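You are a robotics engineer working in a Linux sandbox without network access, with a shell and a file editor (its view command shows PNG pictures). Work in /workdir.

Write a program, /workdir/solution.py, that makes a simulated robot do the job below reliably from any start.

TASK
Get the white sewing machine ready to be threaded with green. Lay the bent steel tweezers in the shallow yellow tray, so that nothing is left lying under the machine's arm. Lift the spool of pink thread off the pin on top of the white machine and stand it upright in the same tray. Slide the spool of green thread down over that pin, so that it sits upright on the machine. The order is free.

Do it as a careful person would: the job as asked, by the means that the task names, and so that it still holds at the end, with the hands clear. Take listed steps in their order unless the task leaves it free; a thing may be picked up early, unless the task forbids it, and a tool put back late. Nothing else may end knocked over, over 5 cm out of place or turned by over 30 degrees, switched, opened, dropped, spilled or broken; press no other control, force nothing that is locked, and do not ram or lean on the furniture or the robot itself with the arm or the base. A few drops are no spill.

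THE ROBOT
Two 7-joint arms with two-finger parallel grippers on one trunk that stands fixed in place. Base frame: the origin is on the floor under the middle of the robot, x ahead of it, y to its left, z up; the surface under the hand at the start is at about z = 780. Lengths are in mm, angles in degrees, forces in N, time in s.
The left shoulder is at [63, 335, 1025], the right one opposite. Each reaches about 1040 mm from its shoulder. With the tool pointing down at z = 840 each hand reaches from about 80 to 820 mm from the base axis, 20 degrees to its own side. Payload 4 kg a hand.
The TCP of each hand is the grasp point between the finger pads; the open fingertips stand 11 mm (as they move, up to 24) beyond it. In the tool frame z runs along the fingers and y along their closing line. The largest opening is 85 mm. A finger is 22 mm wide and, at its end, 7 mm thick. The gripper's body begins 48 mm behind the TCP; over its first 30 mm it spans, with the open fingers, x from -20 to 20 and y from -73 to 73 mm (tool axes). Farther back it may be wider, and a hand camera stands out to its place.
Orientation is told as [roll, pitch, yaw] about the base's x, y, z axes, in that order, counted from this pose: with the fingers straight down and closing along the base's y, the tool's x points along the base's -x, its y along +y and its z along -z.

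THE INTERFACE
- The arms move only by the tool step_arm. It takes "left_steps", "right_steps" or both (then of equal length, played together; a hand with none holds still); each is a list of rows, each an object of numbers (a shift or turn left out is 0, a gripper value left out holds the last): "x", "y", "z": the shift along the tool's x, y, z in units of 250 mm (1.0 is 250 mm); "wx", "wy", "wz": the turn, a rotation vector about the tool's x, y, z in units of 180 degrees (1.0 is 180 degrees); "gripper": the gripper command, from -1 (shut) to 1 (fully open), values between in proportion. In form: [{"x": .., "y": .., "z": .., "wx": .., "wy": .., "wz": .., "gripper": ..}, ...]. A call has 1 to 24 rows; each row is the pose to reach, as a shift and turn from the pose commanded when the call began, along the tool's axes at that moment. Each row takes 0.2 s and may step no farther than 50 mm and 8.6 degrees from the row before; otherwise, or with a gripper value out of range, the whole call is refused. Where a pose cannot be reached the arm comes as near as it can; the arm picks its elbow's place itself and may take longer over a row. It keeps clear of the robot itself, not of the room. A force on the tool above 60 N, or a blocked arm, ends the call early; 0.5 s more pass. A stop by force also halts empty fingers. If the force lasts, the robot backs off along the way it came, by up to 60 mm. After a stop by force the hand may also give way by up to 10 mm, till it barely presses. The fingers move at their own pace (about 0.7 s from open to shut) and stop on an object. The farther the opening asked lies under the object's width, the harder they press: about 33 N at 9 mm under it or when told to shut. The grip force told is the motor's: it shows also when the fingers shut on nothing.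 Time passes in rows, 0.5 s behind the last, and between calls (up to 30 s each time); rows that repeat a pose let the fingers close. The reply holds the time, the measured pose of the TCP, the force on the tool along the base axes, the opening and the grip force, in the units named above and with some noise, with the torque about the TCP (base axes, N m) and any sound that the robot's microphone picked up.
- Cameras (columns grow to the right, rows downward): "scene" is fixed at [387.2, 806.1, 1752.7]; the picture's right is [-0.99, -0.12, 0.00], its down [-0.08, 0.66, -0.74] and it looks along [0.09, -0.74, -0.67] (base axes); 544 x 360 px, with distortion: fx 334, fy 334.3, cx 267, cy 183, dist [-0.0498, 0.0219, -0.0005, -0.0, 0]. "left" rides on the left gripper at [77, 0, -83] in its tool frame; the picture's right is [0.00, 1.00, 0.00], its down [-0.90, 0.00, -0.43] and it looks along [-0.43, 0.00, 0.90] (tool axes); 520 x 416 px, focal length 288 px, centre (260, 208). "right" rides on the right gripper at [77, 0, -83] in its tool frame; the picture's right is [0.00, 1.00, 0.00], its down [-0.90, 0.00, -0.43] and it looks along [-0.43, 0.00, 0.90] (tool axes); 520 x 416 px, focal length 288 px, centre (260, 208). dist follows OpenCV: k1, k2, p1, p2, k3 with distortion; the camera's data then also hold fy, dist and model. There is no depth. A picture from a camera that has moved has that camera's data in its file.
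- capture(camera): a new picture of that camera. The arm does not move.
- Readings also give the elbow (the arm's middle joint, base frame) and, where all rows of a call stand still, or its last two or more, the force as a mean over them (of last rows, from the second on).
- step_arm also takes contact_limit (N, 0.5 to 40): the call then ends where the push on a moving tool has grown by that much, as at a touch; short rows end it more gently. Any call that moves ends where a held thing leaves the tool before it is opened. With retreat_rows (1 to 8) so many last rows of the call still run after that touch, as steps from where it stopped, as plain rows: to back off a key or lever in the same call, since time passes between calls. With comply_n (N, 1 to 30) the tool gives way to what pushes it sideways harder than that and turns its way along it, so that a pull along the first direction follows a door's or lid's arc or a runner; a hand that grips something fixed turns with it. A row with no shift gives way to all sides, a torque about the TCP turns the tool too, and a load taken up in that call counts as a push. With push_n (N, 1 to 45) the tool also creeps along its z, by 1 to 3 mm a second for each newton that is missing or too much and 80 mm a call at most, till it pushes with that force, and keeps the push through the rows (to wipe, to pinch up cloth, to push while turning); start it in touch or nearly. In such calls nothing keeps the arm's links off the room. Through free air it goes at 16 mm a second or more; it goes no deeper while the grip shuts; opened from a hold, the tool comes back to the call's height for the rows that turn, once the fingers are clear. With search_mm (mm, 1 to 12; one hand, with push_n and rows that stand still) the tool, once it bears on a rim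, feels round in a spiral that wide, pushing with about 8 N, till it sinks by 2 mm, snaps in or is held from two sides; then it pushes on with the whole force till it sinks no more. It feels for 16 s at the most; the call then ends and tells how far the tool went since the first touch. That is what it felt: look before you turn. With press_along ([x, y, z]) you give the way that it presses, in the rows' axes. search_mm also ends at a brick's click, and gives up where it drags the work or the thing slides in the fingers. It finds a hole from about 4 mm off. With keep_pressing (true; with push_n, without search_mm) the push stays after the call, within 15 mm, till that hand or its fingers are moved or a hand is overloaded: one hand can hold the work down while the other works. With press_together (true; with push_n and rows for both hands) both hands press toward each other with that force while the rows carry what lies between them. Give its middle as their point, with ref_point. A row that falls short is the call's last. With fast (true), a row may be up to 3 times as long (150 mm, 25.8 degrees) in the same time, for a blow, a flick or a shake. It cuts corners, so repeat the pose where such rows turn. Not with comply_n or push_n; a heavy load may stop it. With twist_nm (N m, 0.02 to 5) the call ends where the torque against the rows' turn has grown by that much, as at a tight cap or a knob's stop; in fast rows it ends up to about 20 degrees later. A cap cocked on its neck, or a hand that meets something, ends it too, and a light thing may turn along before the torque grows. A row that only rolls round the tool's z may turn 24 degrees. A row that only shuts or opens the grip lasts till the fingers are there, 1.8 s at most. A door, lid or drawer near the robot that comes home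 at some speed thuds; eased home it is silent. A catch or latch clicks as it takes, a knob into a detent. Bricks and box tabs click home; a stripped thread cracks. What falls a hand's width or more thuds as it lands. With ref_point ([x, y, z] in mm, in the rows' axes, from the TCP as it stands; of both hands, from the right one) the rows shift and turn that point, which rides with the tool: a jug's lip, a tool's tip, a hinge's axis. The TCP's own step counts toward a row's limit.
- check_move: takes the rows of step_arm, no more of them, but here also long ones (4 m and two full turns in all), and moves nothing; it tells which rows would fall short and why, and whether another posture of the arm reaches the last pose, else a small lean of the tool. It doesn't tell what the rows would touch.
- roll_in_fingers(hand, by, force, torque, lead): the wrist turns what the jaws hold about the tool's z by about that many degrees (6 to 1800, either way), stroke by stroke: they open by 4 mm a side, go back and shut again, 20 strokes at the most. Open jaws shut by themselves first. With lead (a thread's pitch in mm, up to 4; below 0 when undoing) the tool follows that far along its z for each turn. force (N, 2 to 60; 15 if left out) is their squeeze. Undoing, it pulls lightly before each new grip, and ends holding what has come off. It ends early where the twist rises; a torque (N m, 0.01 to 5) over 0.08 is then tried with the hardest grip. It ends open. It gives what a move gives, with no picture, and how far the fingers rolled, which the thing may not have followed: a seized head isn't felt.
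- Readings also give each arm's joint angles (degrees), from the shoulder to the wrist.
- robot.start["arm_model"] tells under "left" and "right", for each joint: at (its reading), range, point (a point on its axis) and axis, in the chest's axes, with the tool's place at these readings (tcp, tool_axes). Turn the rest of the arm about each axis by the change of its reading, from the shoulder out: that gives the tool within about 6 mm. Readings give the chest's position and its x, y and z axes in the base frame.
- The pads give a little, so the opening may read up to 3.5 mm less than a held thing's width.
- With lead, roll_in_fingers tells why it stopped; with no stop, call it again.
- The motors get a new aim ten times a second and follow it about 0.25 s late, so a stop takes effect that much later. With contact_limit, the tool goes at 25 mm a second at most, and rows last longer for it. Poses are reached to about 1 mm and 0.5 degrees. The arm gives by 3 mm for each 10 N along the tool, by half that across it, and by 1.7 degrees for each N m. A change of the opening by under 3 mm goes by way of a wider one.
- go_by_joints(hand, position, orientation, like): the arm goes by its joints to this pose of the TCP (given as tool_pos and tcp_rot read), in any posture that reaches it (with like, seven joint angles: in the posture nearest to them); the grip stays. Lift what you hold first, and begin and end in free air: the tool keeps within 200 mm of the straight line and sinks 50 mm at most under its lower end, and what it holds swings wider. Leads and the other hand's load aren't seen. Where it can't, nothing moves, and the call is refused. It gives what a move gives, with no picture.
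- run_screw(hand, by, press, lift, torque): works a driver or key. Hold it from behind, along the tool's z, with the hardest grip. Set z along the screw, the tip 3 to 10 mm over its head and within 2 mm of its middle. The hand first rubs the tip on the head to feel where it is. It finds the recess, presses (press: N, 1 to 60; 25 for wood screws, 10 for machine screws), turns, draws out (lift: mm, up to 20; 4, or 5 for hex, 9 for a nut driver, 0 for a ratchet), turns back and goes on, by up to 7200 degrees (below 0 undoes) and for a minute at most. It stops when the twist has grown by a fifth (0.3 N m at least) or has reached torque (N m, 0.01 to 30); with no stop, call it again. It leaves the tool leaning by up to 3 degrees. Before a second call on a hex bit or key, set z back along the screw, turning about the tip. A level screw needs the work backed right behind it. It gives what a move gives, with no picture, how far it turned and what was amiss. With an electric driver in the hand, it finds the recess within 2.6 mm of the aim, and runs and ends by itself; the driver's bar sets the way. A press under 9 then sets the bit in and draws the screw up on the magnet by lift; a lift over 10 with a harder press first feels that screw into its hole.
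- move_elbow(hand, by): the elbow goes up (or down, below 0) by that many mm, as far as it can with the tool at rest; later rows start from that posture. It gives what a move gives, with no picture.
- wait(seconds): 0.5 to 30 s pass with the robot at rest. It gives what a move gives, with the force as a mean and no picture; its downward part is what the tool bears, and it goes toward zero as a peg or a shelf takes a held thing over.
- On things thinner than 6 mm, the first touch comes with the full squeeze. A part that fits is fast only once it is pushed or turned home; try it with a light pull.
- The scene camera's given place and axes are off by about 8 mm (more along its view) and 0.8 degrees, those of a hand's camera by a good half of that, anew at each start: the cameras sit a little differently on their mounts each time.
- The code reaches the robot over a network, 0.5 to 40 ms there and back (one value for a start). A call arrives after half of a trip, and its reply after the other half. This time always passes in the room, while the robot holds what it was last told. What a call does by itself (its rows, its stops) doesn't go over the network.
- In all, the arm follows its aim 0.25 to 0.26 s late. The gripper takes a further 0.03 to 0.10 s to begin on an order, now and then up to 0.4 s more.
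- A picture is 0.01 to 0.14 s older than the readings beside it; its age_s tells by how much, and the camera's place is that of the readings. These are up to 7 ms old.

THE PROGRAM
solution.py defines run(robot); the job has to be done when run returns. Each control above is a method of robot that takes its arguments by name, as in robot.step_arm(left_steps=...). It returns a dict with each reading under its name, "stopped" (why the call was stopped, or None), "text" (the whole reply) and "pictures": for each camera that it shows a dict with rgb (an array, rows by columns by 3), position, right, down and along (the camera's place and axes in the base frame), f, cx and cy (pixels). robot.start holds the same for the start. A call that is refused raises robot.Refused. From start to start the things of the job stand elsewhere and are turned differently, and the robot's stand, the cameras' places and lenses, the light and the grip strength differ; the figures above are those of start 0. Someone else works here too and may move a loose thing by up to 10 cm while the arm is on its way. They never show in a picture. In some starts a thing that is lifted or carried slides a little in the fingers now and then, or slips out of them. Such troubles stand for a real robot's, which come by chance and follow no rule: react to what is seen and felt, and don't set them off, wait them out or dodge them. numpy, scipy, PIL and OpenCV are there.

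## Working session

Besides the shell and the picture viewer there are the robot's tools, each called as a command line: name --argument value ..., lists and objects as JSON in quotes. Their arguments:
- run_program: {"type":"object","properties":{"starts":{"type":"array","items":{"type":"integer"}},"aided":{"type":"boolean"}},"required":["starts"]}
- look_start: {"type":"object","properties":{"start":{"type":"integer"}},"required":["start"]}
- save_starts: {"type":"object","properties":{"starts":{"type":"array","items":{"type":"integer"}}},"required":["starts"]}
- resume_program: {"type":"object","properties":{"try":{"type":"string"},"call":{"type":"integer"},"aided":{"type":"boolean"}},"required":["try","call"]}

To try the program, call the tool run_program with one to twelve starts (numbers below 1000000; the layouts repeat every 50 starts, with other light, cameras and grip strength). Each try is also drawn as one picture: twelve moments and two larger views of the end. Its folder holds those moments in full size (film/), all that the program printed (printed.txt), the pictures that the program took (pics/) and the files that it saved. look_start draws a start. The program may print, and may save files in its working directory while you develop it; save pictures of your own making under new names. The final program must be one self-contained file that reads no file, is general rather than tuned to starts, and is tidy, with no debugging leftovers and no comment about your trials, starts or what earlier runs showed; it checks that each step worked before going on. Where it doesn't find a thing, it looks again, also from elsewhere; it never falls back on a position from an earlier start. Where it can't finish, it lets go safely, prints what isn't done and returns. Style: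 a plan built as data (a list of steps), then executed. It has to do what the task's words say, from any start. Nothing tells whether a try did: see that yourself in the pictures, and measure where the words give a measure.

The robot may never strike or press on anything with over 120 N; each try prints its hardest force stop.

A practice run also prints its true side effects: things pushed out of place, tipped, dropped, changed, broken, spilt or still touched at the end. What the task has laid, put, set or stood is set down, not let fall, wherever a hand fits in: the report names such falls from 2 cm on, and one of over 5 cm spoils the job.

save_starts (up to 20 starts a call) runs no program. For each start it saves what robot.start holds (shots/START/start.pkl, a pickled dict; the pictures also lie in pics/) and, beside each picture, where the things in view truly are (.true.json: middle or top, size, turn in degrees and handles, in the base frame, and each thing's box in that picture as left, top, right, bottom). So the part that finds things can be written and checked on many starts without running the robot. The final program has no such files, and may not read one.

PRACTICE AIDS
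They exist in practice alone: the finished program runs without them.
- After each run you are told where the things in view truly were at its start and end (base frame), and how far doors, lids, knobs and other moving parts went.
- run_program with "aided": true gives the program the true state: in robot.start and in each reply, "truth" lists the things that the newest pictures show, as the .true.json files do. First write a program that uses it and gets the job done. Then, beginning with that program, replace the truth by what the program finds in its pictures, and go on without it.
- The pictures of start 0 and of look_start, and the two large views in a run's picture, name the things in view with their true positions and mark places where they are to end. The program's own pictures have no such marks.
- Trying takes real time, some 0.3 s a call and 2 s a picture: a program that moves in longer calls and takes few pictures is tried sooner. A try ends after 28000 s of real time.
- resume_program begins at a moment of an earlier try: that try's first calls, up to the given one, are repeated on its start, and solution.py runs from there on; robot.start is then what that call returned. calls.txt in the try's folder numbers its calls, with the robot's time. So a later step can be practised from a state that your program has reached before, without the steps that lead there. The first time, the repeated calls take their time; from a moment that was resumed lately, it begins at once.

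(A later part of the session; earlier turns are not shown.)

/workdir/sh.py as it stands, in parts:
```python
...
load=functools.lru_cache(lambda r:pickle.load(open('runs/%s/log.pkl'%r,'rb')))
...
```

```bash
cd /workdir; sed -n 330,650p dev/e_job.py; cat dev/x_log.py dev/x_res.py; cat tr.sh
```

```text
            self.draw_tweezers_out()
        _, (standoff, hover, (work, _)), gap, in_line = self.approach(plan, "tweezers")
        self.arm.grip(gap)
        self.advance(hover)
        if self.lower(work - 6 * UP, force=3) > 6:
            self.withdraw(hover, standoff)
            raise Failure("the fingers did not get down beside the tweezers")
        self.arm.line(*self.above((fingertip_reach(gap) - fingertip_reach(11)) * self.arm.rot[2, 2]))
        self.shut_on("tweezers", in_line, hover, standoff)
        self.withdraw(hover, standoff)

    def tweezers_placings(self, lines, hold):
        """One end goes down first and slides into its corner, which leaves the most room for the other."""
        level_dip, options = np.degrees(np.arctan2(*hold.axis[[0, 2]])), []
        spools = self.loose("tweezers", "tray")
        for (middle, yaw), end, pitch in itertools.product(lines, (1, -1), (2, 5, 15, 25)):
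            def pose(forward, height, pitch):
                rot = aim(yaw, level_dip + end * pitch)
                lead = rot @ hold.along(end * TWEEZERS_LENGTH / 2)[0]
                return middle + heading(yaw) * end * forward + UP * (4 + height) - lead, rot

            steep = max(pitch, 10)
            poses = [pose(59, 30, steep), pose(59, 6, steep), pose(67, 6, steep), pose(66, 4, pitch)]
            poses.insert(0, (poses[0][0] - poses[0][1][:, 2] * 115, poses[0][1]))
            beside = clearance(spools, Tweezers(middle + 8 * UP, heading(yaw)).points()).min() - 2
            room = min(self.room(poses, 18, "tweezers"), beside)
            if room > 2:
                options.append((pitch * 5 - min(room, 25), poses))
        return options

    def lay_tweezers(self, lines, target):
        _, (_, hover, *way) = self.approach(lambda: self.tweezers_placings(lines(), self.hold), target)
        self.advance(hover)
        all(self.arm.line(*pose, stride=4, contact_limit=5) for pose in way)
        laid = way[-1][0] - 4 * UP, way[-1][1]
        if self.lower(*laid, force=1.5) > 8:
            self.lower(*laid, force=8)
        self.release(18)
        self.withdraw(self.above(60))

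    # ---- the spools

    def spool_grips(self, spool, dips):
        """Costs and tool poses. Those that do not leave it top up in the fingers serve to get it to a better place."""
        if not spool.lying:
            for dip, yaw in itertools.product(dips, range(-40, 50, 10) if self.on_pin(spool) else range(-180, 180, 10)):
                rot = aim(self.facing + yaw, dip)
                yield abs(dip - dips[0]) * 3, spool.middle + 7.5 * UP - rot[:, 2] * 6, rot
            return
        ways = [(0, 0, dip + 90, 3) for dip in dips] + [(0, turn, dips[0] + 90, 3) for turn in (-15, 15)]
        ways += [(150, turn + skew, dip, 3) for turn in range(0, 360, 90) for skew in (0, -15, 15) for dip in (85, 65, 45, 30)]
        ways += [(180, turn, dip, 19) for turn in (90, 270) for dip in (90, 60)]     # by its ends, over the tray's rim
        for cost, turn, dip, height in ways:
            rot, tip = aim(spool.yaw + turn, dip), fingertip_reach(28)
            pos = spool.middle - rot[:, 2] * (tip - 11) + spool.axis * 8 * (dip > 90)
            pos[2] = spool.middle[2] - SPOOL_RADIUS + height - min((rot @ [x, 0, tip])[2] for x in (-11, 11))
            yield cost + abs(wrapped(turn, 90)) + abs(dip - dips[0] - 90) * 0.3, pos, rot

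    def spool_grasps(self, name):
        spool, options = self.things[name], []
        dips = self.SPOOL_DIPS if name == "pink spool" else (self.pin_dip, self.pin_dip + 3)
        for cost, pos, rot in self.spool_grips(spool, dips):
            poses = [(pos - rot[:, 2] * (100 if spool.lying else 80) + 25 * UP, rot), (pos, rot), (pos + 60 * UP, rot)]
            width = 2 * SPOOL_RADIUS + 17 * abs(rot[:, 1] @ spool.axis)
            for play in (18, 10):
                room = self.room(poses, round(width + play), name)
                if room > 2:
                    options.append((cost - min(room, 30) + (18 - play) * 2, poses, width + play))
                    break
        return options

    def pick_spool(self, name):
        _, (standoff, work, lifted), gap = self.approach(lambda: self.spool_grasps(name), name)
        spool = self.things[name]
        on_pin = self.on_pin(spool)
        self.arm.grip(gap)
        self.advance(work)
        self.shut_on(name, spool, standoff)
        if on_pin:
            self.picture()
            self.pin_dip = round(np.degrees(np.arcsin(-work[1][2, 2])))
            if np.linalg.norm((self.held_ends()[1] - spool.middle)[:2]) < 5:     # in the fingers it shows best
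                self.set_machine(self.held_ends()[1])
        if not self.arm.line(*lifted, stride=6, contact_limit=15):
            self.check_hold()
            self.lower(work[0], force=4)
            self.release(gap)
            self.withdraw(standoff)
            raise Failure(f"the {name} is stuck")
        if on_pin:
            self.leave_pin()
        if not self.holds_spool_top_up:
            raise Failure(f"the {name} has to be laid down and taken anew")

    def leave_pin(self):
        """Lift the held spool clear of the pin, however it has slid in the fingers, and draw back."""
        self.picture()
        missing = PIN_FOOT + PIN_LENGTH + 12 - self.held_ends()[0][2]
        self.withdraw(self.above(max(missing, 0)))
        back, rise = -heading(self.facing), UP * (THREAD_END - PIN_LENGTH)
        # The thread's loose end lies on the machine. It is drawn off slowly and upward, so that it catches on nothing.
        for shift in (rise + 70 * back, 160 * back) if self.held == "pink spool" else (60 * back,):
            self.arm.line(self.arm.pos + shift, stride=8)
            self.check_hold()

    def held_ends(self):
        """The foot and the top of the held spool."""
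        return self.hold.moved(*self.arm.measured()).along(-SPOOL_HEIGHT / 2, SPOOL_HEIGHT / 2)

    def spool_pose(self, foot, yaw, lean):
        """The tool pose in which the held spool stands on a spot, upright but for the lean."""
        rot = aim(yaw, np.degrees(np.arctan2(-self.hold.axis[2], self.hold.axis[0])) + lean)
        return foot - rot @ self.hold.along(-SPOOL_HEIGHT / 2)[0], rot

    def spool_placings(self, spots):
        options = []
        for (cost, spot), yaw in itertools.product(spots, range(-180, 180, 15)):
            for lean in (0, 4, 8, 13, 18):
                pos, rot = self.spool_pose(spot, yaw, lean)
                poses = [(pos - rot[:, 2] * 115 + 30 * UP, rot), (pos + 35 * UP, rot), (pos, rot)]
                room = self.room(poses[2:], 38) and self.room(poses, 38)
                if room > 3:
                    options.append((cost + lean * 1.5 - min(room, 15), poses))
                    break
        return options

    def spool_layings(self):
        """Ways to lay the held spool on the open table, best crosswise, where the hand can come from either end."""
        axis, options = self.hold.axis, []
        dip = 70 if abs(axis[1]) > 0.7 else np.degrees(np.arctan2(axis[0], axis[2])) % 180
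        for (cost, spot), yaw in itertools.product(self.table_spots(), range(0, 360, 30)):
            rot = aim(self.facing + yaw, dip)
            pos = spot + SPOOL_RADIUS * UP - rot @ self.hold.middle
            pos[2] = max(pos[2], TABLE + 3 - (hand_points(28) @ rot[2]).min())
            poses = [(pos + 110 * UP, rot), (pos + 35 * UP, rot), (pos, rot)]
            if self.room(poses, 54) > 3:
                options.append((cost + 40 * abs(rot @ axis @ heading(self.facing)), poses))
        return options

    def set_spool_down(self, plan, target=None):
        _, (_, hover, (standing, _)) = self.approach(plan, target)
        self.advance(hover)
        self.lower(standing)
        self.release(self.arm.gap + 11)
        self.withdraw(self.above(70))

    def pin_placings(self):
        options = []
        for yaw, lean in itertools.product(range(-40, 50, 10), (0, -1.5, -3)):
            pos, rot = self.spool_pose(self.pin, self.facing + yaw, lean)
            over = pos + UP * (PIN_LENGTH + 9)
            poses = [(over - heading(self.facing + yaw) * 60, rot), (over, rot), (pos, rot)]
            room = self.room(poses, 46)
            if room > 2:
                options.append((abs(lean) * 8 - min(room, 10), poses))
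        return options

    def seated(self):
        self.picture()
        return self.held_ends()[1][2] < PIN_FOOT + SPOOL_HEIGHT + 7

    def slide_onto_pin(self):
        """Lower the held spool over the pin, feeling for it if need be; the fingers open only once it is down."""
        for _ in range(3):
            _, (_, over, (down, _)) = self.approach(self.pin_placings)
            self.advance(over)
            self.arm.trim()
            self.lower(down, force=3)
            downward = (-self.arm.rot[2]).tolist()
            seated = self.seated()
            for rows, feel in ((2, dict(push_n=6, search_mm=6)), (12, dict(push_n=16, comply_n=4))):
                if not seated:
                    self.arm.step([{}] * rows, press_along=downward, **feel)
                    self.arm.pos, self.arm.rot = self.arm.measured()
                    seated = self.seated()
            if seated:
                self.release(46)
                self.withdraw((self.arm.pos - self.arm.rot[:, 2] * 80 + 20 * UP, self.arm.rot))
                return
            self.withdraw((at_height(self.arm.pos, over[0][2]), self.arm.rot))
            self.leave_pin()
        raise Failure("the spool does not go over the pin")

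    # ---- where things can be put

    def tray_lines(self):
        tray = self.things["tray"]
        return [(tray.middle, yaw) for yaw in tray.diagonals()]

    def tray_spots(self):
        """On either side of the tweezers the spots with the most room for a spool."""
        tray = self.things["tray"]
        tweezers = self.things.get("tweezers")
        if not tweezers or tray.inside(tweezers.middle) < 0:
            tweezers = Tweezers(tray.middle, heading(tray.diagonals()[0]))
        spots = tray.middle + np.array([(x, y, 0) for x in range(-44, 45, 4) for y in range(-24, 25, 4)]) @ about_z(tray.yaw).T
        beside = (spots - tweezers.middle) @ np.cross(UP, tweezers.axis)
        rooms = [np.minimum(tray.inside(spots), beside * side - 5) - SPOOL_RADIUS for side in (1, -1)]
        return [(-2 * room[k], spots[k]) for room in rooms for k in np.argsort(-room)[:3] if room[k] > 2]

    def table_spots(self):
        """The spots on the open table that are farthest from everything."""
        spots = np.array([self.from_pin(x, y, TABLE) for x in (-400, -340, -280) for y in range(-60, 241, 60)])
        room = clearance(self.machine + self.loose(), spots + 10 * UP)
        return [(-0.1 * room[k], spots[k]) for k in np.argsort(-room)[:3]]

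    def free_hand(self):
        """Set what the hand still holds down on the open table or, if there is no way there, on what lies below."""
        def lay_tweezers():
            self.lay_tweezers(lambda: [(spot, yaw) for _, spot in self.table_spots() for yaw in range(0, 360, 45)], None)

        def stand_spool():
            self.set_spool_down(lambda: self.spool_placings(self.table_spots()))

        def lay_spool():
            self.set_spool_down(self.spool_layings)

        def lower_here():
            self.lower(at_height(self.arm.pos, TABLE), force=3)
            self.release(self.arm.gap + 14)
            self.withdraw(self.above(60))

        ways = [stand_spool, lay_spool] if self.holds_spool_top_up else [lay_spool if self.held in SPOOLS else lay_tweezers]
        for way in ways + [lower_here]:
            if self.held:
                with contextlib.suppress(Failure):
                    way()

    # ---- the steps of the plan, and their checks

    def park_left(self):
        if not self.left.travel([(0, [(self.LEFT_PARKING, aim(-10, 60))])]):
            raise Failure("the left arm finds no way")
        links = self.left.kinematics.link_points(self.left.reading("joint angles"))[0, 2::3]
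        self.fixtures += placed_boxes([(point - 70, point + 70, 70) for point in [*links, self.LEFT_PARKING]])

    def left_is_parked(self):
        return np.linalg.norm(self.left.pos - self.LEFT_PARKING) < 20

    def find_things(self):
        if "pink spool" not in self.things:
            self.find_machine()
        for name in ("tray", "green spool"):
            if name not in self.things:
                self.locate(name)

    def things_are_found(self):
        return {"pink spool", "tray", "green spool"} <= self.things.keys()

    def lay_tweezers_in_tray(self):
        self.lay_tweezers(self.tray_lines, "tray")

    def tweezers_lie_in_tray(self):
        tweezers = self.locate("tweezers")
        return self.things["tray"].inside(tweezers.points()).min() > -5 and "tweezers" not in self.fallen

    def stand_spool_in_tray(self):
        self.set_spool_down(lambda: self.spool_placings(self.tray_spots()), "tray")

    def pink_stands_in_tray(self):
        spool = self.locate("pink spool")
        return spool.upright and self.things["tray"].inside(spool.middle) > 8 and "pink spool" not in self.fallen

    def pick_green(self):
        if self.on_pin(self.things["pink spool"]):
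            raise Failure("the pink spool is still on the pin")
        self.pick_spool("green spool")

    def green_sits_on_pin(self):
        return self.on_pin(self.locate("green spool")) and "green spool" not in self.fallen

    def clear_hands(self):
        self.arm.travel([(abs(side), [(self.OVERVIEW + [0, side, 0], aim(0, 22))]) for side in (0, 100, -100)])


# ---------------------------------------------------------------- the plan

Step = namedtuple("Step", "goal actions is_done")

PREPARATION = [
    Step("stand the left arm aside", [Job.park_left], Job.left_is_parked),
    Step("find the machine, the tray and the spools", [Job.find_things], Job.things_are_found),
]
PLAN = [
    Step("lay the tweezers in the tray", [Job.pick_tweezers, Job.lay_tweezers_in_tray], Job.tweezers_lie_in_tray),
    Step("stand the pink spool in the tray", [lambda job: job.pick_spool("pink spool"), Job.stand_spool_in_tray],
         Job.pink_stands_in_tray),
    Step("slide the green spool over the pin", [Job.pick_green, Job.slide_onto_pin], Job.green_sits_on_pin),
]
ATTEMPTS, ROUNDS = 5, 3


def carry_out(job, step):
    """Act till the step's check holds. Whether it holds at last, and whether anything had to be done for it."""
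    for attempt in range(ATTEMPTS + 1):
        try:
            if step.is_done(job):
                return True, attempt > 0
        except Failure as failure:
            print(f"Cannot {step.goal}: {failure}.")
            break
        try:
            for action in step.actions if attempt < ATTEMPTS else []:
                action(job)
        except (Failure, job.robot.Refused) as failure:
            print(f"Trying to {step.goal}: {failure}.")
            job.free_hand()
    return False, True


def run(robot):
    job, undone = Job(robot), PLAN
    if all(carry_out(job, step)[0] for step in PREPARATION):
        # A later step may upset an earlier one, so the plan is gone through till nothing is left to do.
        for _ in range(ROUNDS):
            results = [carry_out(job, step) for step in PLAN]
            undone = [step for step, (done, _) in zip(PLAN, results) if not done]
            if not any(acted for _, acted in results):
                break
    job.clear_hands()
    print("Not done: " + "; ".join(step.goal for step in undone) + "." if undone else "The job is done.")


# ---- dev logging
import pickle,time,os,traceback
np.set_printoptions(precision=1,suppress=True,linewidth=200)
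LOG=[]; NOTE=[]
def note(*a):
    NOTE.append(' '.join(str(x) for x in a)); open('trace.txt','a').write(NOTE[-1]+'\n')
def _wrap(cls,name,show=lambda r:''):
    f=getattr(cls,name)
    def g(self,*a,**k):
        t=time.process_time(); arm=self if isinstance(self,Arm) else self.arm
        args=[x if isinstance(x,(str,int)) else np.round(x) for x in a if isinstance(x,(str,int,float,np.ndarray)) and np.ndim(x)<2][:4]
        try: r=f(self,*a,**k)
        except Failure as e: note('%6.1f'%arm.reply['clock'],name,*args,'FAIL',e); raise
        note('%6.1f'%arm.reply['clock'],name,*args,'->',show(r),'cpu %.1f'%(time.process_time()-t)); return r
    setattr(cls,name,g)
def _pose(p): return '%s yaw %d dip %d'%(np.round(p[0]),yaw_of(np.cross(UP,p[1][:,1])),np.degrees(np.arctan2(-p[1][2,2],p[1][2,0])))
_wrap(Arm,'travel',lambda r:r and 'cost %.0f '%r[0]+_pose(r[1][0]))
_wrap(Job,'approach',lambda r:_pose(r[1][-1])); _wrap(Job,'lower',lambda r:'%.1f'%r); _wrap(Job,'seated',str); _wrap(Job,'release')
_wrap(Survey,'locate',lambda r:'%s %s'%r)
_step=Arm.step
def step(self,rows,**k):
    r=_step(self,rows,**k)
    if not r or 'push_n' in k: note('   stop',str(self.reply['stopped'])[:90],self.reading('tool_pos'),self.reading('ft_force'),'gap',self.gap)
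    return r
Arm.step=step
_shut=Job.shut_on
def shut_on(self,*a): _shut(self,*a); note('   shut',a[0],'gap',self.arm.gap,self.hold.middle,np.round(self.hold.axis*100))
Job.shut_on=shut_on
class Tap:
    def __init__(s,robot): s.r=robot; s.last=None; s.n=0
    def __getattr__(s,k):
        v=getattr(s.r,k)
        if k in('step_arm','go_by_joints','wait','capture'):
            def g(**a):
                try: r=v(**a)
                except s.r.Refused as e: note('   REFUSED',k,np.round(a.get('position',0)),np.round(a.get('like',0)),str(e)[:200]); raise
                s.n+=1
                if k=='go_by_joints': open('joints.txt','a').write('%d %.1f %s %s\n'%(s.n,r['clock'],np.round(a['like']),np.round(r[a['hand']+'_joint angles'])))
                if k=='capture': s.last=r
                if k=='go_by_joints' and r['stopped']: note('   STOP joints',r['stopped'])
                return r
            return g
        return v
TRUE={'tray':'empty parts tray','tweezers':'bent tweezers','pink spool':'thread spool','green spool':'thread spool'}
def _err(job,name,th):
    T=[o for o in job.robot.last.get('truth',[]) if o['name']==TRUE[name]]
    if not T: return '%s%s/%d'%(name[:2],np.round(th.middle),th.yaw)+('' if name not in SPOOLS or th.upright else 'LY' if th.lying else 'INV')
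    o=min(T,key=lambda o:np.linalg.norm(th.middle-(o.get('centre') or o['top']))); d=th.middle-(o.get('centre') or o['top'])
    a='%d/%d'%(np.degrees(np.arccos(np.clip(th.axis[2],-1,1))),o['tilt'])+(' y%d'%th.yaw if th.lying else '') if name in SPOOLS else '%d'%wrapped(th.yaw-o['yaw'],180)
    return '%s err%s %s'%(name[:2],np.round(d),a)
_picture=Survey.picture
def picture(self):
    v=_picture(self); r=self.robot.last
    LOG.append(dict(tag='%d'%len(LOG),pic=r['pictures']['right'],truth=r.get('truth',[]),pose=self.arm.measured(),gap=self.arm.gap,mount=np.median(self.mounts or [np.zeros(4)],axis=0),gains=np.median(self.gains or [np.ones(3)],axis=0),pin=self.pin,facing=self.facing,held=self.held,things={k:tuple(t) for k,t in self.things.items()}))
    note('   pic',len(LOG)-1,'call',self.robot.n,'gap %.1f'%v.gap,'hold %s %s'%(self.hold.middle,_err(self,self.held,self.hold.moved(*self.arm.measured()))) if self.held else '')
    return v
Survey.picture=picture
CL=[0]; _ft=find_tweezers
def find_tweezers(*a):
    r=_ft(*a); CL[0]=r[0]; return r
_look=Survey.look
def look(self,near=None):
    t=time.process_time(); s=_look(self,near); LOG[-1]['near']=near
    note('   saw',' | '.join(_err(self,n,self.things[n]) for n in sorted(s)),'' if near is None else 'clarity %.2f'%CL[0],'cpu %.1f'%(time.process_time()-t)); return s
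Survey.look=look
_run=run
def run(robot):
    try: _run(Tap(robot))
    except Exception: traceback.print_exc(); note(traceback.format_exc())
    pickle.dump(LOG,open('log.pkl','wb'))

_init = Job.__init__
def init(j, robot):
    _init(j, robot)
    j.set_machine(np.array([852, -205, 1071.]))
    j.things = {"tray": Tray(np.array([520, 180, 782.]), heading(90)), "tweezers": Tweezers(np.array([522, 181, 786.]), heading(57)),
                "green spool": Spool(np.array([581, -1, 801.5]), UP), "pink spool": Spool(np.array([812, -205, 1075.]), UP)}
    j.fallen = {"pink spool"}
Job.__init__ = init
#!/bin/bash
# compact trace: tr.sh run [from [to]] (robot seconds)
python3 - "$@" <<'P'
import sys,re
run=sys.argv[1]; a=float(sys.argv[2]) if len(sys.argv)>2 else 0; b=float(sys.argv[3]) if len(sys.argv)>3 else 1e9
t=0; out=[]
for l in open('/workdir/runs/%s/trace.txt'%run):
    l=l.rstrip()
    m=re.match(r' *(\d+\.\d) (\w+)',l)
    if m: t=float(m[1])
    if not a<=t<=b: continue
    l=re.sub(r'cpu [\d.]+|stopped in row|\(right hand\): the force on the tool changed by as much as was asked; the|\(right hand\):|; the commanded pose.*?(?=\[|$)|cost -?\d+|call \d+|gap 8\d\.\d|->','',l)
    l=re.sub(r'(\d)\.(?=[ \]])',r'\1',l); l=re.sub(r'-0(?=[ \]])','0',l); l=re.sub(r' +',' ',l).replace('[ ','[').replace(' ]',']').strip()
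    if m and m[2]=='locate' and 'FAIL' not in l: continue
    if m and m[2] in('travel','approach'): out.append('\n' if m[2]=='travel' else ' ')
    out.append(l+'; ')
print(''.join(out))
P
```

```bash
cd /workdir; ls runs | tail -8; R=$(ls runs | grep ^044); ./tr.sh $R | cut -c1-420 | head -90
```

```text
037_start114
038_start114
039_start114
040_start114
041_start114
042_start114
043_start114
044_start114

157.4 travel [506 123 938] yaw 75 dip 66; pic 0; saw gr err[-1 1 0] 0/0 | pi err[-1 0 -3] 90/90 y-87 | tr err[-1 0 0] 0 | tw err[0 0 -1] 1 clarity 0.91; 
172.9 travel [512 34 889] yaw 75 dip 33; pic 1; saw gr err[-1 1 0] 0/0 | pi err[0 3 -3] 90/90 y-87 | tr err[-1 1 0] 0; 
188.9 travel [550 102 921] yaw -87 dip 119; pic 2; saw pi err[-1 17 -3] 90/90 y-178 | tr err[1 1 0] 0; 
199.4 travel [498 179 925] yaw 1 dip 65; pic 3; saw gr err[-1 1 0] 0/0 | pi err[0 0 -3] 90/90 y-87 | tr err[0 2 0] 0; 
207.6 travel [550 99 920] yaw -87 dip 119; pic 4; saw pi err[-1 18 -3] 90/90 y-178 | tr err[2 1 0] 0; 
214.6 travel [498 180 925] yaw 1 dip 65; pic 5; saw gr err[-1 1 0] 0/0 | pi err[0 0 -3] 90/90 y-87 | tr err[0 2 0] 0;  215.7 approach pink spool FAIL things keep moving; 
225.4 travel [512 34 889] yaw 75 dip 33; pic 6; saw gr err[0 1 0] 0/0 | pi err[0 3 -3] 90/90 y-87 | tr err[-1 1 0] 0; 
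236.8 travel [549 102 921] yaw -87 dip 119; pic 7; saw tr err[1 2 0] 0; 
247.5 travel [512 37 889] yaw 75 dip 33; pic 8; saw gr err[0 1 0] 0/0 | pi err[0 3 -3] 90/90 y-87 | tr err[-1 1 0] 0; 
261.3 travel [549 102 921] yaw -87 dip 119; pic 9; saw pi err[-2 17 -3] 90/90 y-178 | tr err[1 1 0] 0; 
271.2 travel [467 198 903] yaw -13 dip 45; pic 10; saw gr err[0 2 0] 0/0 | pi err[1 0 -3] 90/90 y-87 | tr err[-1 2 0] 0; 
282.5 travel [551 98 921] yaw -87 dip 119; pic 11; saw pi err[-1 18 -3] 90/90 y-178 | tr err[2 1 0] 0;  283.6 approach pink spool FAIL things keep moving; 
292.8 travel [512 52 889] yaw 75 dip 33; pic 12; saw pi err[-1 3 -3] 90/90 y-87 | tr err[-1 1 0] 0; 
303.1 travel [550 102 921] yaw -87 dip 119; pic 13; saw pi err[-1 18 -3] 90/90 y-178 | tr err[1 1 0] 0; 
312.0 travel [498 180 925] yaw 1 dip 65; pic 14; saw gr err[0 1 0] 0/0 | pi err[0 0 -3] 90/90 y-87 | tr err[0 2 0] 0; 
321.3 travel [550 99 920] yaw -87 dip 119; pic 15; saw pi err[-1 18 -3] 90/90 y-178 | tr err[1 1 0] 0; 
329.5 travel [498 179 925] yaw 1 dip 65; pic 16; saw gr err[0 1 0] 0/0 | pi err[0 0 -3] 90/90 y-87 | tr err[0 2 0] 0;  330.5 approach pink spool FAIL things keep moving; 
340.1 travel [512 34 889] yaw 75 dip 33; pic 17; saw gr err[0 1 0] 0/0 | pi err[0 3 -3] 90/90 y-87 | tr err[-1 1 0] 0; 
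351.1 travel [550 102 921] yaw -87 dip 119; pic 18; saw pi err[-1 18 -3] 90/90 y-178 | tr err[1 1 0] 0; 
359.3 travel [498 179 925] yaw 1 dip 65; pic 19; saw gr err[-1 1 0] 0/0 | pi err[0 0 -3] 90/90 y-87 | tr err[0 2 0] 0; 
367.8 travel [549 99 921] yaw -87 dip 119; pic 20; saw pi err[-1 18 -3] 90/90 y-178 | tr err[1 2 0] 0; 
374.6 travel [498 180 925] yaw 1 dip 65; pic 21; saw gr err[0 1 0] 0/0 | pi err[0 0 -3] 90/90 y-87 | tr err[0 2 0] 0;  375.6 approach pink spool FAIL things keep moving; 
385.9 travel [512 34 889] yaw 75 dip 33; pic 22; saw gr err[0 1 0] 0/0 | pi err[0 3 -3] 90/90 y-87 | tr err[-1 1 0] 0; 
396.4 travel [550 102 921] yaw -87 dip 119; pic 23; saw pi err[-1 17 -3] 90/90 y-178 | tr err[1 1 0] 0; 
404.6 travel [498 179 925] yaw 1 dip 65; pic 24; saw gr err[0 1 0] 0/0 | pi err[0 0 -3] 90/90 y-87 | tr err[0 2 0] 0; 
414.6 travel [550 99 920] yaw -87 dip 119; pic 25; saw pi err[0 4 -3] 90/90 y-87 | tr err[1 1 0] 0;  415.6 approach pink spool [548 153 869] yaw -87 dip 119; shut pink spool gap 28.9 [-4.1 1.5 20.7] [87 0 -50]; 
457.0 travel [503 38 905] yaw 75 dip 30; pic 26 gap 28.9 hold [-4.1 1.5 20.7] pi err[1 2 -4] 0/180; saw; 
460.7 travel [488 52 877] yaw 75 dip 33; pic 27 gap 28.9 hold [-4.1 1.5 20.7] pi err[1 2 -4] 3/177; saw; 
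468.0 travel [410 -335 1009] yaw 75 dip 33; pic 28 gap 28.9 hold [-4.1 1.5 20.7] pi err[1 2 -4] 3/176; saw gr err[-1 2 0] 0/0; 
474.3 travel [410 -85 1009] yaw 75 dip 33; pic 29 gap 28.9 hold [-4.1 1.5 20.7] pi err[1 2 -4] 3/177; saw; 
479.4 travel [570 -185 1009] yaw 75 dip 33; pic 30 gap 28.9 hold [-4.1 1.5 20.7] pi err[1 2 -4] 3/177; saw; 
484.6 travel [570 -355 1009] yaw 75 dip 33; pic 31 gap 28.9 hold [-4.1 1.5 20.7] pi err[1 2 -4] 3/176; saw gr err[-1 2 0] 0/0; 
490.9 travel [410 -555 1009] yaw 75 dip 33; pic 32 gap 28.9 hold [-4.1 1.5 20.7] pi err[1 2 -4] 3/176; saw gr err[-1 2 0] 0/0; 
498.8 travel [590 15 1009] yaw 75 dip 33; pic 33 gap 28.9 hold [-4.1 1.5 20.7] pi err[1 2 -4] 3/176; saw; 
508.2 travel [483 -611 1009] yaw 59 dip 33; pic 34 gap 28.9 hold [-4.1 1.5 20.7] pi err[2 2 -4] 3/177; saw gr err[-1 2 0] 0/0; 
533.6 travel [402 125 877] yaw 25 dip 33; pic 35 gap 28.9 hold [-4.1 1.5 20.7] pi err[2 1 -4] 3/177; saw; 
547.0 travel [391 -329 1009] yaw 70 dip 33; pic 36 gap 28.9 hold [-4.1 1.5 20.7] pi err[1 2 -4] 3/176; saw gr err[-1 2 0] 0/0; 
552.5 travel [451 -92 1009] yaw 85 dip 33; pic 37 gap 28.9 hold [-4.1 1.5 20.7] pi err[1 2 -4] 3/176; saw; 
562.6 travel [398 4 1009] yaw 10 dip 33; pic 38 gap 28.9 hold [-2.3 0.9 17.4] pi err[1 0 0] 3/176; saw; 
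567.9 travel [408 -44 1009] yaw -20 dip 33; pic 39 gap 28.9 hold [-2.3 0.9 17.4] pi err[0 0 0] 3/177; saw gr err[-1 2 0] 0/0; 
581.0 travel [290 -478 1009] yaw 40 dip 33; pic 40 gap 28.9 hold [-2.3 0.9 17.4] pi err[0 0 0] 3/177; saw gr err[-1 2 0] 0/0; 
592.4 travel [436 144 1009] yaw 25 dip 33; pic 41 gap 28.9 hold [-2.3 0.9 17.4] pi err[0 0 0] 3/176; saw gr err[-1 2 0] 0/0; 
603.7 travel [420 -558 1009] yaw 40 dip 33; pic 42 gap 28.9 hold [-2.3 0.9 17.4] pi err[0 0 0] 3/176; saw gr err[-1 2 0] 0/0; 
613.6 travel [534 48 877] yaw 95 dip 33; pic 43 gap 28.9 hold [-2.3 0.9 17.4] pi err[-1 0 0] 3/176; saw; 
621.2 travel [553 -329 1009] yaw 110 dip 33; pic 44 gap 28.9 hold [-2.3 0.9 17.4] pi err[0 0 0] 2/177; saw gr err[-3 11 0] 0/0; 
627.9 travel [493 -92 1009] yaw 95 dip 33; pic 45 gap 28.9 hold [-2.3 0.9 17.4] pi err[0 1 0] 3/177; saw; 
632.7 travel [591 -189 1009] yaw 80 dip 33; pic 46 gap 28.9 hold [-2.3 0.9 17.4] pi err[0 0 0] 3/176; saw; 
637.5 travel [591 -359 1009] yaw 80 dip 33; pic 47 gap 28.9 hold [-2.3 0.9 17.4] pi err[0 0 0] 3/177; saw gr err[-3 11 0] 0/0; 
643.9 travel [431 -559 1009] yaw 80 dip 33; pic 48 gap 28.9 hold [-2.3 0.9 17.4] pi err[0 0 0] 3/176; saw gr err[-3 11 0] 0/0; 
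651.5 travel [611 11 1009] yaw 80 dip 33; pic 49 gap 28.9 hold [-2.3 0.9 17.4] pi err[0 0 0] 3/176; saw; 
662.3 travel [501 -621 1009] yaw 65 dip 33; pic 50 gap 28.9 hold [-2.3 0.9 17.4] pi err[0 1 -1] 3/176; saw gr err[-3 11 0] 0/0; 663.3 locate tray FAIL there is no sight of the tray;  663.3 approach tray FAIL there is no sight of the tray; 
671.7 travel [508 -303 900] yaw 119 dip 30; pic 51 gap 28.9 hold [-21.2 0.2 32.6] pi err[-3 3 -23] 19/180; saw gr err[-3 11 0] 0/0; 
678.5 travel [492 -334 958] yaw 119 dip 49; pic 52 gap 28.9 hold [-21.2 0.2 32.6] pi err[1 -4 -24] 0/160; saw gr err[-3 11 0] 0/0;  679.5 approach [454 -269 840] yaw 119 dip 49; stop 5 [454.5 -272.2 876.5] [0.2 0.2 0.3] gap 28.9; 
697.8 travel [452 -226 917] yaw 90 dip 139; pic 53 gap 28.9 hold [-18.4 -0.3 29.6] pi err[-1 -20 4] 90/70 y89; saw;  698.8 approach [452 -231 807] yaw 90 dip 139; stop 9 [452.7 -230.4 820.8] [0.3 -0.5 -0.5] gap 28.9; 705.9 lower [452 -231 807] 14.0; 706.9 release 40.0; 
719.1 travel [418 -394 911] yaw 75 dip 33; pic 54; saw gr err[-3 11 0] 0/0 | pi err[0 3 -2] 90/90 y-90 | tr err[-1 0 0] 0; 
726.7 travel [549 -174 896] yaw 75 dip 33; pic 55; saw gr err[0 1 0] 0/0; 
732.8 travel [586 -129 877] yaw 90 dip 29; pic 56; saw gr err[0 1 0] 0/0;  733.9 approach green spool [586 -60 872] yaw 90 dip 29; shut green spool gap 27.5 [-6.8 0.5 10.6] [87 0 -50]; STOP joints stopped the held thing left the tool; 
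753.2 travel None;  753.2 approach FAIL the fingers lost the green spool; 
758.1 travel [641 -164 879] yaw 75 dip 33; pic 57; saw gr err[0 2 0] 90/90 y-125; 
773.4 travel [625 -102 921] yaw -125 dip 119; pic 58; saw gr err[2 2 0] 90/90 y-127;  774.5 approach green spool [656 -61 869] yaw -127 dip 119; shut green spool gap 27.9 [-5 -2.5 20.4] [87 0 -50]; STOP joints stopped the held thing left the tool; 
798.6 travel None;  798.6 approach FAIL the fingers lost the green spool; 
806.1 travel [609 -19 879] yaw 44 dip 33; pic 59; saw; 
818.0 travel [410 -335 1009] yaw 75 dip 33; pic 60; saw gr err[-1 3 0] 90/90 y106 | pi err[0 3 -2] 90/90 y-90 | tr err[-1 0 0] 0; 
825.3 travel [598 146 889] yaw 75 dip 33; pic 61; saw gr err[-1 2 0] 90/90 y109; 
836.1 travel [588 258 925] yaw 19 dip 65; pic 62; saw gr err[0 1 0] 90/90 y-70;  837.1 approach green spool [629 271 869] yaw 19 dip 65; shut green spool gap 42.9 [-3.3 -1.5 17.8] [0 100 0]; 
857.7 travel [569 -27 922] yaw 0 dip 70; pic 63 gap 42.9 hold [-3.3 -1.5 17.8] gr err[1 1 0] 90/90 y-90; saw tr err[-1 0 0] 0;  858.7 approach [569 -27 812] yaw 0 dip 70; stop 14 [569.6 -26.1 811.6] [0.5 0 0.2] gap 42.9; 866.0 lower [569 -27 812] -0.3; 867.0 release 54.0; 
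878.3 travel [538 -153 889] yaw 75 dip 33; pic 64; saw gr err[-1 2 0] 90/90 y89; 
901.5 travel [558 38 921] yaw 104 dip 119; pic 65; saw gr err[0 -1 0] 90/90 y90 | tr err[-1 0 0] 0;  902.6 approach green spool [571 -13 869] yaw 105 dip 119; shut green spool gap 27.0 [-5.3 -4.1 20] [84 26 -49]; 
927.5 travel [780 -227 1162] yaw 10 dip 30; pic 66 gap 27.0 hold [-4.2 0.1 20.3] gr err[1 0 0] 0/0; saw;  928.5 approach [837 -208 1106] yaw 9 dip 30; stop 6 [837.9 -206.5 1152.9] [0 0 0.6] gap 27.0; 936.2 lower [837 -208 1106] 46.4; pic 67 gap 27.0 hold [-4.1 0.1 20.2] gr err[1 0 0] 0/1; 937.2 seated False; stop None [844.6 -207.1 1152.9] [0.6 1.9 5.8] gap 26.8; pic 68 gap 26.8 hold [-4.2 0.1 20.3] gr err[1 0 0] 1/1
971.3 travel [778 -218 1163] yaw 10 dip 29; pic 71 gap 27.2 hold [-4.2 0.1 20.3] gr err[1 0 0] 0/1; saw;  972.3 approach [837 -208 1106] yaw 9 dip 30; stop 6 [837.5 -206.7 1152.6] [-0.9 -0.3 1.6] gap 27.2; 980.2 lower [837 -208 1106] 46.3; pic 72 gap 27.2 hold [-4.2 0.1 20.3] gr err[1 0 0] 0/1; 981.3 seated False; stop 2 it sank and bears again, or is held from two sides; the com [837 -208.5 1106] [0.2 -0.5 0.7] gap 
999.5 travel [723 -206 1156] yaw 0 dip 26; pic 74; saw gr err[1 1 -1] 0/0; 
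1008.3 travel [457 83 898] yaw 59 dip 41; pic 75; saw clarity 0.17; 
1016.5 travel [682 -89 923] yaw 14 dip 26; pic 76; saw clarity 0.37; 
1028.2 travel [465 -325 934] yaw 75 dip 66; pic 77; saw pi err[-1 2 -2] 90/90 y90 | tr err[-1 1 0] 0 | tw err[-276 148 -11] -62 clarity 0.47; 
1035.4 travel [466 -271 938] yaw 75 dip 66; pic 78; saw pi err[-1 0 -2] 90/90 y-89 | tr err[-1 1 0] 0 clarity 0.30; 
1044.3 travel [441 -220 892] yaw 75 dip 41; pic 79; saw pi err[0 0 -3] 90/90 y-89 | tr err[-2 0 0] 0 clarity 0.25; 
1053.1 travel [441 30 892] yaw 75 dip 41; pic 80; saw clarity 0.33; 
1059.8 travel [573 -58 892] yaw 59 dip 41; pic 81; saw clarity 0.21; 
1068.0 travel [601 -240 892] yaw 75 dip 41; pic 82; saw tr err[0 0 0] 0 clarity 0.17; 
1075.5 travel [456 -383 932] yaw 75 dip 66; pic 83; saw pi err[-1 2 -2] 90/90 y-90 clarity 0.41; 
1085.9 travel [621 130 892] yaw 75 dip 41; pic 84; saw tw err[18 627 -13] 38 clarity 0.76; 
1092.8 travel [717 164 896] yaw 59 dip 41; pic 85; saw tw err[21 628 -13] 38 clarity 1.01; 
1102.8 travel [689 236 862] yaw 40 dip 29; pic 86; saw tw err[19 628 -13] 38 clarity 0.76;  1103.8 approach tweezers [725 268 808] yaw 40 dip 29; stop 5 [759.4 298.2 809.3] [-0.1 -0.6 2.2] gap 0.0; 1115.2 lower [760 297 802] 7.7; 
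1123.0 travel [693 183 896] yaw 44 dip 41; pic 87; saw tw err[12 628 -13] 38 clarity 1.03; 
1125.6 travel None;  1125.6 approach tweezers FAIL there is no clear way to the tweezers; 
1130.8 travel [686 183 896] yaw 44 dip 41; pic 88; saw tw err[12 628 -13] 38 clarity 1.03; 
1143.4 travel [686 241 862] yaw 40 dip 29; pic 89; saw tw err[11 622 -13] 40 clarity 0.75;  1144.5 approach tweezers [723 266 808] yaw 42 dip 29; stop 6 [758 297.1 808.5] [0.1 0.8 1.6] gap 0.0; 1155.4 lower [757 297 802] 6.9; 
1164.1 travel [685 177 896] yaw 44 dip 41; pic 90; saw tw err[-19 601 -13] 40 clarity 0.96; 
1167.5 travel None;  1167.5 approach tweezers FAIL there is no clear way to the tweezers; 
```

```bash
cd /workdir; cat sh.py vd.py; cat tm2.py; cat mock.py | head -80
```

```text
"""sh.py run cols scale [run/]idx[:x,y,w,h|:tw|gr|pi|tr[:size]] ... -> pics/z.png"""
import sys,functools; from vd import *
run,cols,sc=sys.argv[1],int(sys.argv[2]),float(sys.argv[3]); ims=[]
load=functools.lru_cache(lambda r:pickle.load(open('runs/%s/log.pkl'%r,'rb')))
for a in sys.argv[4:]:
    r=run
    if '/' in a: r,a=a.split('/')
    L=load(r); i,*b=a.split(':'); e=L[int(i)]; im=e['pic']['rgb']
    if b:
        if ',' in b[0]: x,y,w,h=map(int,b[0].split(','))
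        else:
            n={'tw':'bent tweezers','gr':'thread spool','pi':'thread spool','tr':'empty parts tray'}[b[0]]; w=h=int(b[1]) if len(b)>1 else 60
            v=View(e['pic'],e['gap'],e['mount']); P=[np.array(o.get('centre') or o['top']) for o in e['truth'] if o['name']==n]
            p=v.project(min(P,key=lambda p:np.linalg.norm(v.project(p)-[260,220]))); x,y=int(p[0]-w/2),int(p[1]-h/2)
        im=cv2.copyMakeBorder(im,300,300,300,300,0)[y+300:y+300+h,x+300:x+300+w]
    im=cv2.resize(im,None,fx=sc,fy=sc,interpolation=cv2.INTER_CUBIC); cv2.putText(im,i,(3,14),0,.5,(255,0,0),1); ims.append(im)
grid(ims,cols)
"""dev helpers for vision"""
import pickle,glob,numpy as np,cv2
from PIL import Image
from lg import loadlog
exec(''.join(open('dev/'+f).read() for f in('a_head.py','b_arm.py','c_see.py','d_find.py','e_job.py')))
cv2.setNumThreads(1)
np.set_printoptions(precision=2,suppress=True,linewidth=170)
RUNS=['019_start%d'%n for n in(3,0,4,8,9,13)]
def draw(view,outs,box=None,s=2,mask=False):
    im=view.rgb.astype(np.uint8)
    if mask: im=(im*(.55+.45*view.clear[...,None])+(1-view.clear[...,None])*[0,0,90]).astype(np.uint8)
    x,y,w,h=box or (0,0,520,416)
    im=cv2.copyMakeBorder(im,300,300,300,300,0)[y+300:y+h+300,x+300:x+w+300]
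    im=cv2.resize(im,None,fx=s,fy=s,interpolation=cv2.INTER_CUBIC)
    for o in outs:
        for p in (o[0] if isinstance(o,tuple) else o): cv2.circle(im,(int((p[0]-x+.5)*s),int((p[1]-y+.5)*s)),1,(0,255,255),-1)
    return im
def grid(ims,cols,f='pics/z.png'):
    h=max(i.shape[0] for i in ims); w=max(i.shape[1] for i in ims)
    ims=[cv2.copyMakeBorder(i,0,h-i.shape[0],0,w-i.shape[1],0) for i in ims]
    while len(ims)%cols: ims.append(ims[0]*0)
    Image.fromarray(np.vstack([np.hstack(ims[r:r+cols]) for r in range(0,len(ims),cols)])).save(f)
KIND={'tray':Tray,'tweezers':Tweezers,'pink spool':Spool,'green spool':Spool}
def replay(e):
    """a Survey in the state of a log entry, whose picture() is that entry's"""
    s=Survey.__new__(Survey); s.fixtures=placed_boxes(FIXTURES); s.facing=e['facing']; s.held=e['held']; s.hold=None
    if e['pin'] is not None: s.set_machine(e['pin'])
    s.things={k:KIND[k](*t) for k,t in e['things'].items()}
    v=View(e['pic'],e['gap'],e['mount'],e.get('gains',1)); v.hide_hand(); s.picture=lambda:v
    return s,v
def old_entries():
    for c in pickle.load(open('twcases.pkl','rb')):
        if c['tag'] in('pretw','twout'): yield dict(run=c['run'],tag=c['tag'],pic=c['pic'],gap=c['gap'],mount=c['mount'],pin=c['pin'],facing=0,held=None,things={},near=c['around'],truth=[c['tw']] if c['tw'] else [])
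def entries(pattern):
    for f in sorted(glob.glob('runs/%s/log.pkl'%pattern)):
        L=pickle.load(open(f,'rb'))
        G=[find_gains(View(e['pic'],e['gap'],e['mount'])) for e in L[:3] if e['gap']>50 and e['mount'].any()]
        for e in L: e['run']=f.split('/')[1]; e.setdefault('gains',np.median(G or [np.ones(3)],axis=0)); yield e
"""planner test: dropped things at random places. tm2.py name seed count"""
from tm import *
import tm,io,contextlib
name={'g':'green spool','p':'pink spool','t':'tweezers'}[sys.argv[1]]; rng=np.random.default_rng(int(sys.argv[2]))
for k in range(int(sys.argv[3])):
    n=int(rng.choice([3,9,13,26,10,17,22])); m=Mock(n,Kinematics); j=Job(m)
    with contextlib.redirect_stdout(io.StringIO()): j.park_left(); j.find_machine()
    T=j.things; tray=T['tray']; kind=rng.choice(['bedfront','table','bytray','intray','bed'])
    if name!='tweezers': T['tweezers']=Tweezers(tray.middle+4*UP,heading(57))
    if name=='green spool': T['pink spool']=Spool(tray.middle+[-14,36,21.5],UP)
    for _ in range(1000):
        yaw=rng.uniform(0,360)
        if kind=='bedfront': yaw=rng.choice([90,270])+rng.normal()*20; p=j.from_pin(rng.uniform(-165,-130),rng.uniform(-60,270),TABLE)
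        if kind=='table': p=j.from_pin(rng.uniform(-480,-140),rng.uniform(-150,450),TABLE)
        if kind=='bytray': p=at_height(tray.middle,TABLE)+rng.uniform(-90,90,3)*[1,1,0]
        if kind=='intray': p=tray.middle+rng.uniform(-1,1,3)*[30,45,0]
        if kind=='bed': p=j.from_pin(rng.uniform(-100,-10),rng.uniform(70,250),BED)
        t=Tweezers(p+4*UP,heading(yaw)) if name=='tweezers' else Spool(p+14*UP,heading(yaw))
        pts=t.points() if name=='tweezers' else np.vstack([t.along(-21,0,21)+np.cross(UP,t.axis)*s for s in(-13,0,13)])
        if clearance(j.machine+j.loose(name,'tweezers'),pts).min()>0 and (tray.inside(p)>0)==(kind=='intray'): break
    else: continue
    T[name]=t; j.fallen.add(name); b=io.StringIO(); t0=time.time()
    with contextlib.redirect_stdout(b): ok=carry_out(j,PLAN['tpg'.index(sys.argv[1])])[0]
    o=b.getvalue(); import re
    print('OK  ' if ok else 'FAIL',n,kind,np.round((p-j.pin)[:2]),int(yaw),'%ds'%(time.time()-t0),re.sub(r'Trying to [^:]*:|the |green spool|pink spool|there is |\n','',o)[:150],m.bad[:1] or '',flush=True)
"""kinematics-only stand-in for the robot, for planner tests"""
import pickle,json,numpy as np,warnings
from scipy.spatial.transform import Rotation as Rot
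R0=np.diag([-1.,1,-1])
class Mock:
    class Refused(Exception): pass
    def __init__(s,n,Kin):
        s.start=pickle.load(open(f'shots/{n}/start.pkl','rb'))
        s.start['truth']=json.load(open(f'shots/{n}/pics/000_scene.true.json'))['things']
        s.K={a:Kin(s.start,a) for a in('left','right')}; s.q={a:s.K[a].at.copy() for a in s.K}
        s.gap={a:85. for a in s.K}; s.f={a:0. for a in s.K}; s.t=0; s.bad=[]; s.trav=0
    def rep(s):
        r=dict(stopped=None,clock=s.t,text='')
        for a in s.K:
            p,R,_,_=s.K[a].forward(s.q[a])
            with warnings.catch_warnings():
                warnings.simplefilter('ignore'); e=Rot.from_matrix(R[0]@R0).as_euler('xyz',degrees=True)
            r.update({a+'_tool_pos':p[0].tolist(),a+'_tcp_rot':e.tolist(),a+'_joint angles':s.q[a].tolist(),a+'_finger_gap':s.gap[a],a+'_gripper_force':s.f[a],a+'_ft_force':[0,0,0]})
        return r
    def wait(s,seconds): return s.rep()
    def capture(s,camera): return dict(truth=s.start['truth'],pictures={camera:None})
    def go_by_joints(s,hand,position,orientation,like):
        R=Rot.from_euler('xyz',orientation,degrees=True).as_matrix()@R0
        q,ok=s.K[hand].solve(np.array(position),R,np.array([like]),10); s.t+=1+np.abs(q[0]-s.q[hand]).max()/20; s.q[hand]=q[0]; return s.rep()
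    def step_arm(s,left_steps=None,right_steps=None,**k):
        a='left' if left_steps else 'right'; p,R,_,_=s.K[a].forward(s.q[a]); p=p[0];R=R[0]
        for r in left_steps or right_steps:
            if 'gripper' in r: s.gap[a]=(r['gripper']+1)*42.5; s.f[a]=40.*(r['gripper']==-1)
            P=p+R@[r.get(c,0)*250 for c in 'xyz']; Q=R@Rot.from_rotvec([r.get(c,0)*np.pi for c in('wx','wy','wz')]).as_matrix()
            q,ok=s.K[a].solve(P,Q,s.q[a][None],8); s.q[a]=q[0]; s.t+=.2
            if not ok[0]: s.bad.append(np.round(P))
        s.t+=.5
        return s.rep()
```

```bash
cd /workdir; python3 sh.py 044_start114 5 4 0:pi:64 1:pi:64 2:pi:64 3:pi:64 10:pi:64 25:pi:64 54:pi:64 57:gr:64 58:gr:64 61:gr:64 62:gr:64 64:gr:64 65:gr:64 77:pi:64 79:pi:64
```

```text
(no output)
```

View /workdir/pics/z.png

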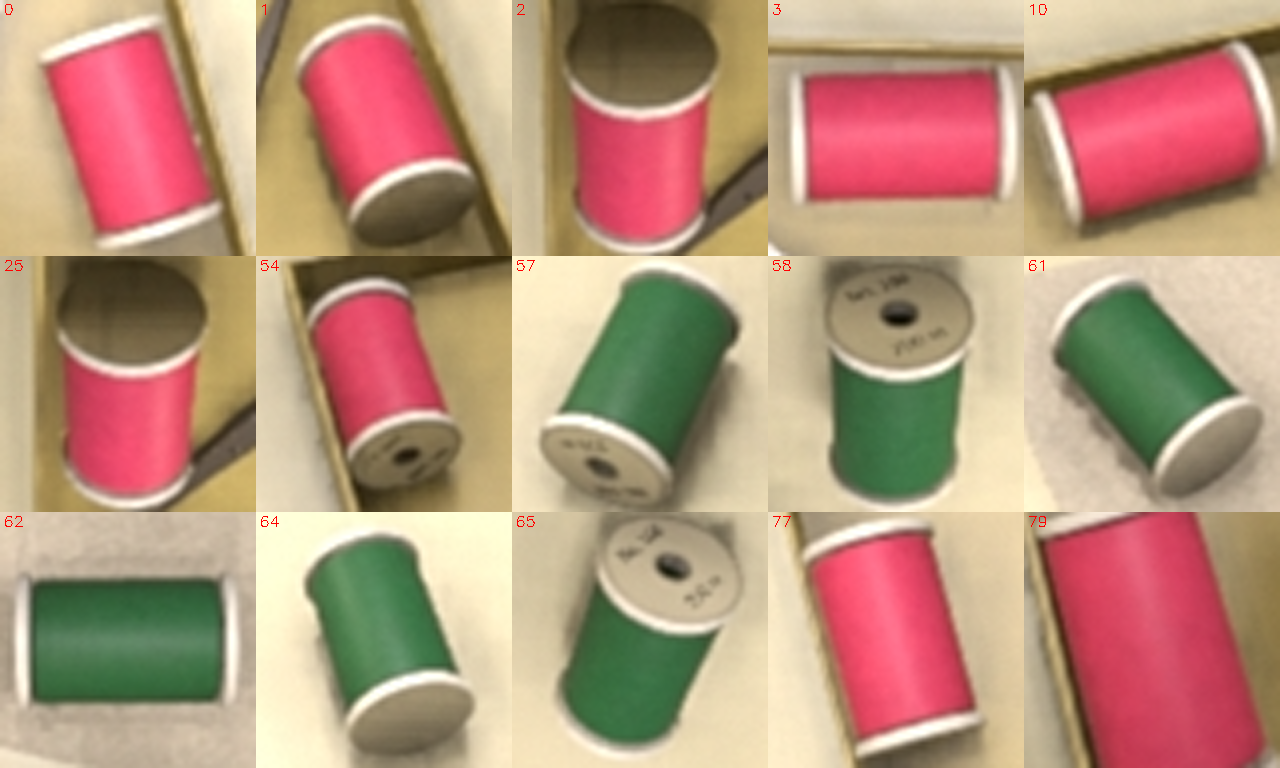

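```bash
cd /workdir; python3 sh.py 044_start114 2 1 84 85 2 26; python3 - <<'P'
import json
for n in (3,14,22):
    T=json.load(open(f'shots/{n}/pics/000_scene.true.json'))['things']
    pin=[o for o in T if o['name']=='thread spool' and (o.get('centre') or o['top'])[2]>1000][0]
    p=pin.get('centre') or pin['top']
    print(n,[(o['name'],[round(a-b) for a,b in zip((o.get('centre') or o['top'])[:2],p)],o.get('yaw')) for o in T])
P
```

```text
3 [('bent tweezers', [-34, 129], 62.0), ('empty parts tray', [-332, 385], -90.0), ('thread spool', [0, 0], 96.0), ('thread spool', [-295, 126], 158.0), ('front machine spool pin', [0, 0], -90.0), ('front machine stitch dial', [-106, -3], None), ('front machine bobbin winder', [-46, 27], None), ('front machine tension dial', [-44, 143], None), ('front machine stitch length dial', [-106, -3], None)]
14 [('bent tweezers', [-34, 129], 62.0), ('empty parts tray', [-332, 385], -90.0), ('thread spool', [0, 0], 96.0), ('thread spool', [-271, 204], 66.0), ('front machine spool pin', [0, 0], -90.0)]
22 [('bent tweezers', [-34, 129], 62.0), ('empty parts tray', [-332, 385], -90.0), ('thread spool', [0, 0], 96.0), ('thread spool', [-466, 391], 78.0), ('front machine spool pin', [0, 0], -90.0), ('front machine tension dial', [-44, 143], None), ('front machine bobbin winder', [-46, 27], None), ('front machine stitch dial', [-106, -3], None), ('front machine stitch length dial', [-106, -3], None)]
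```

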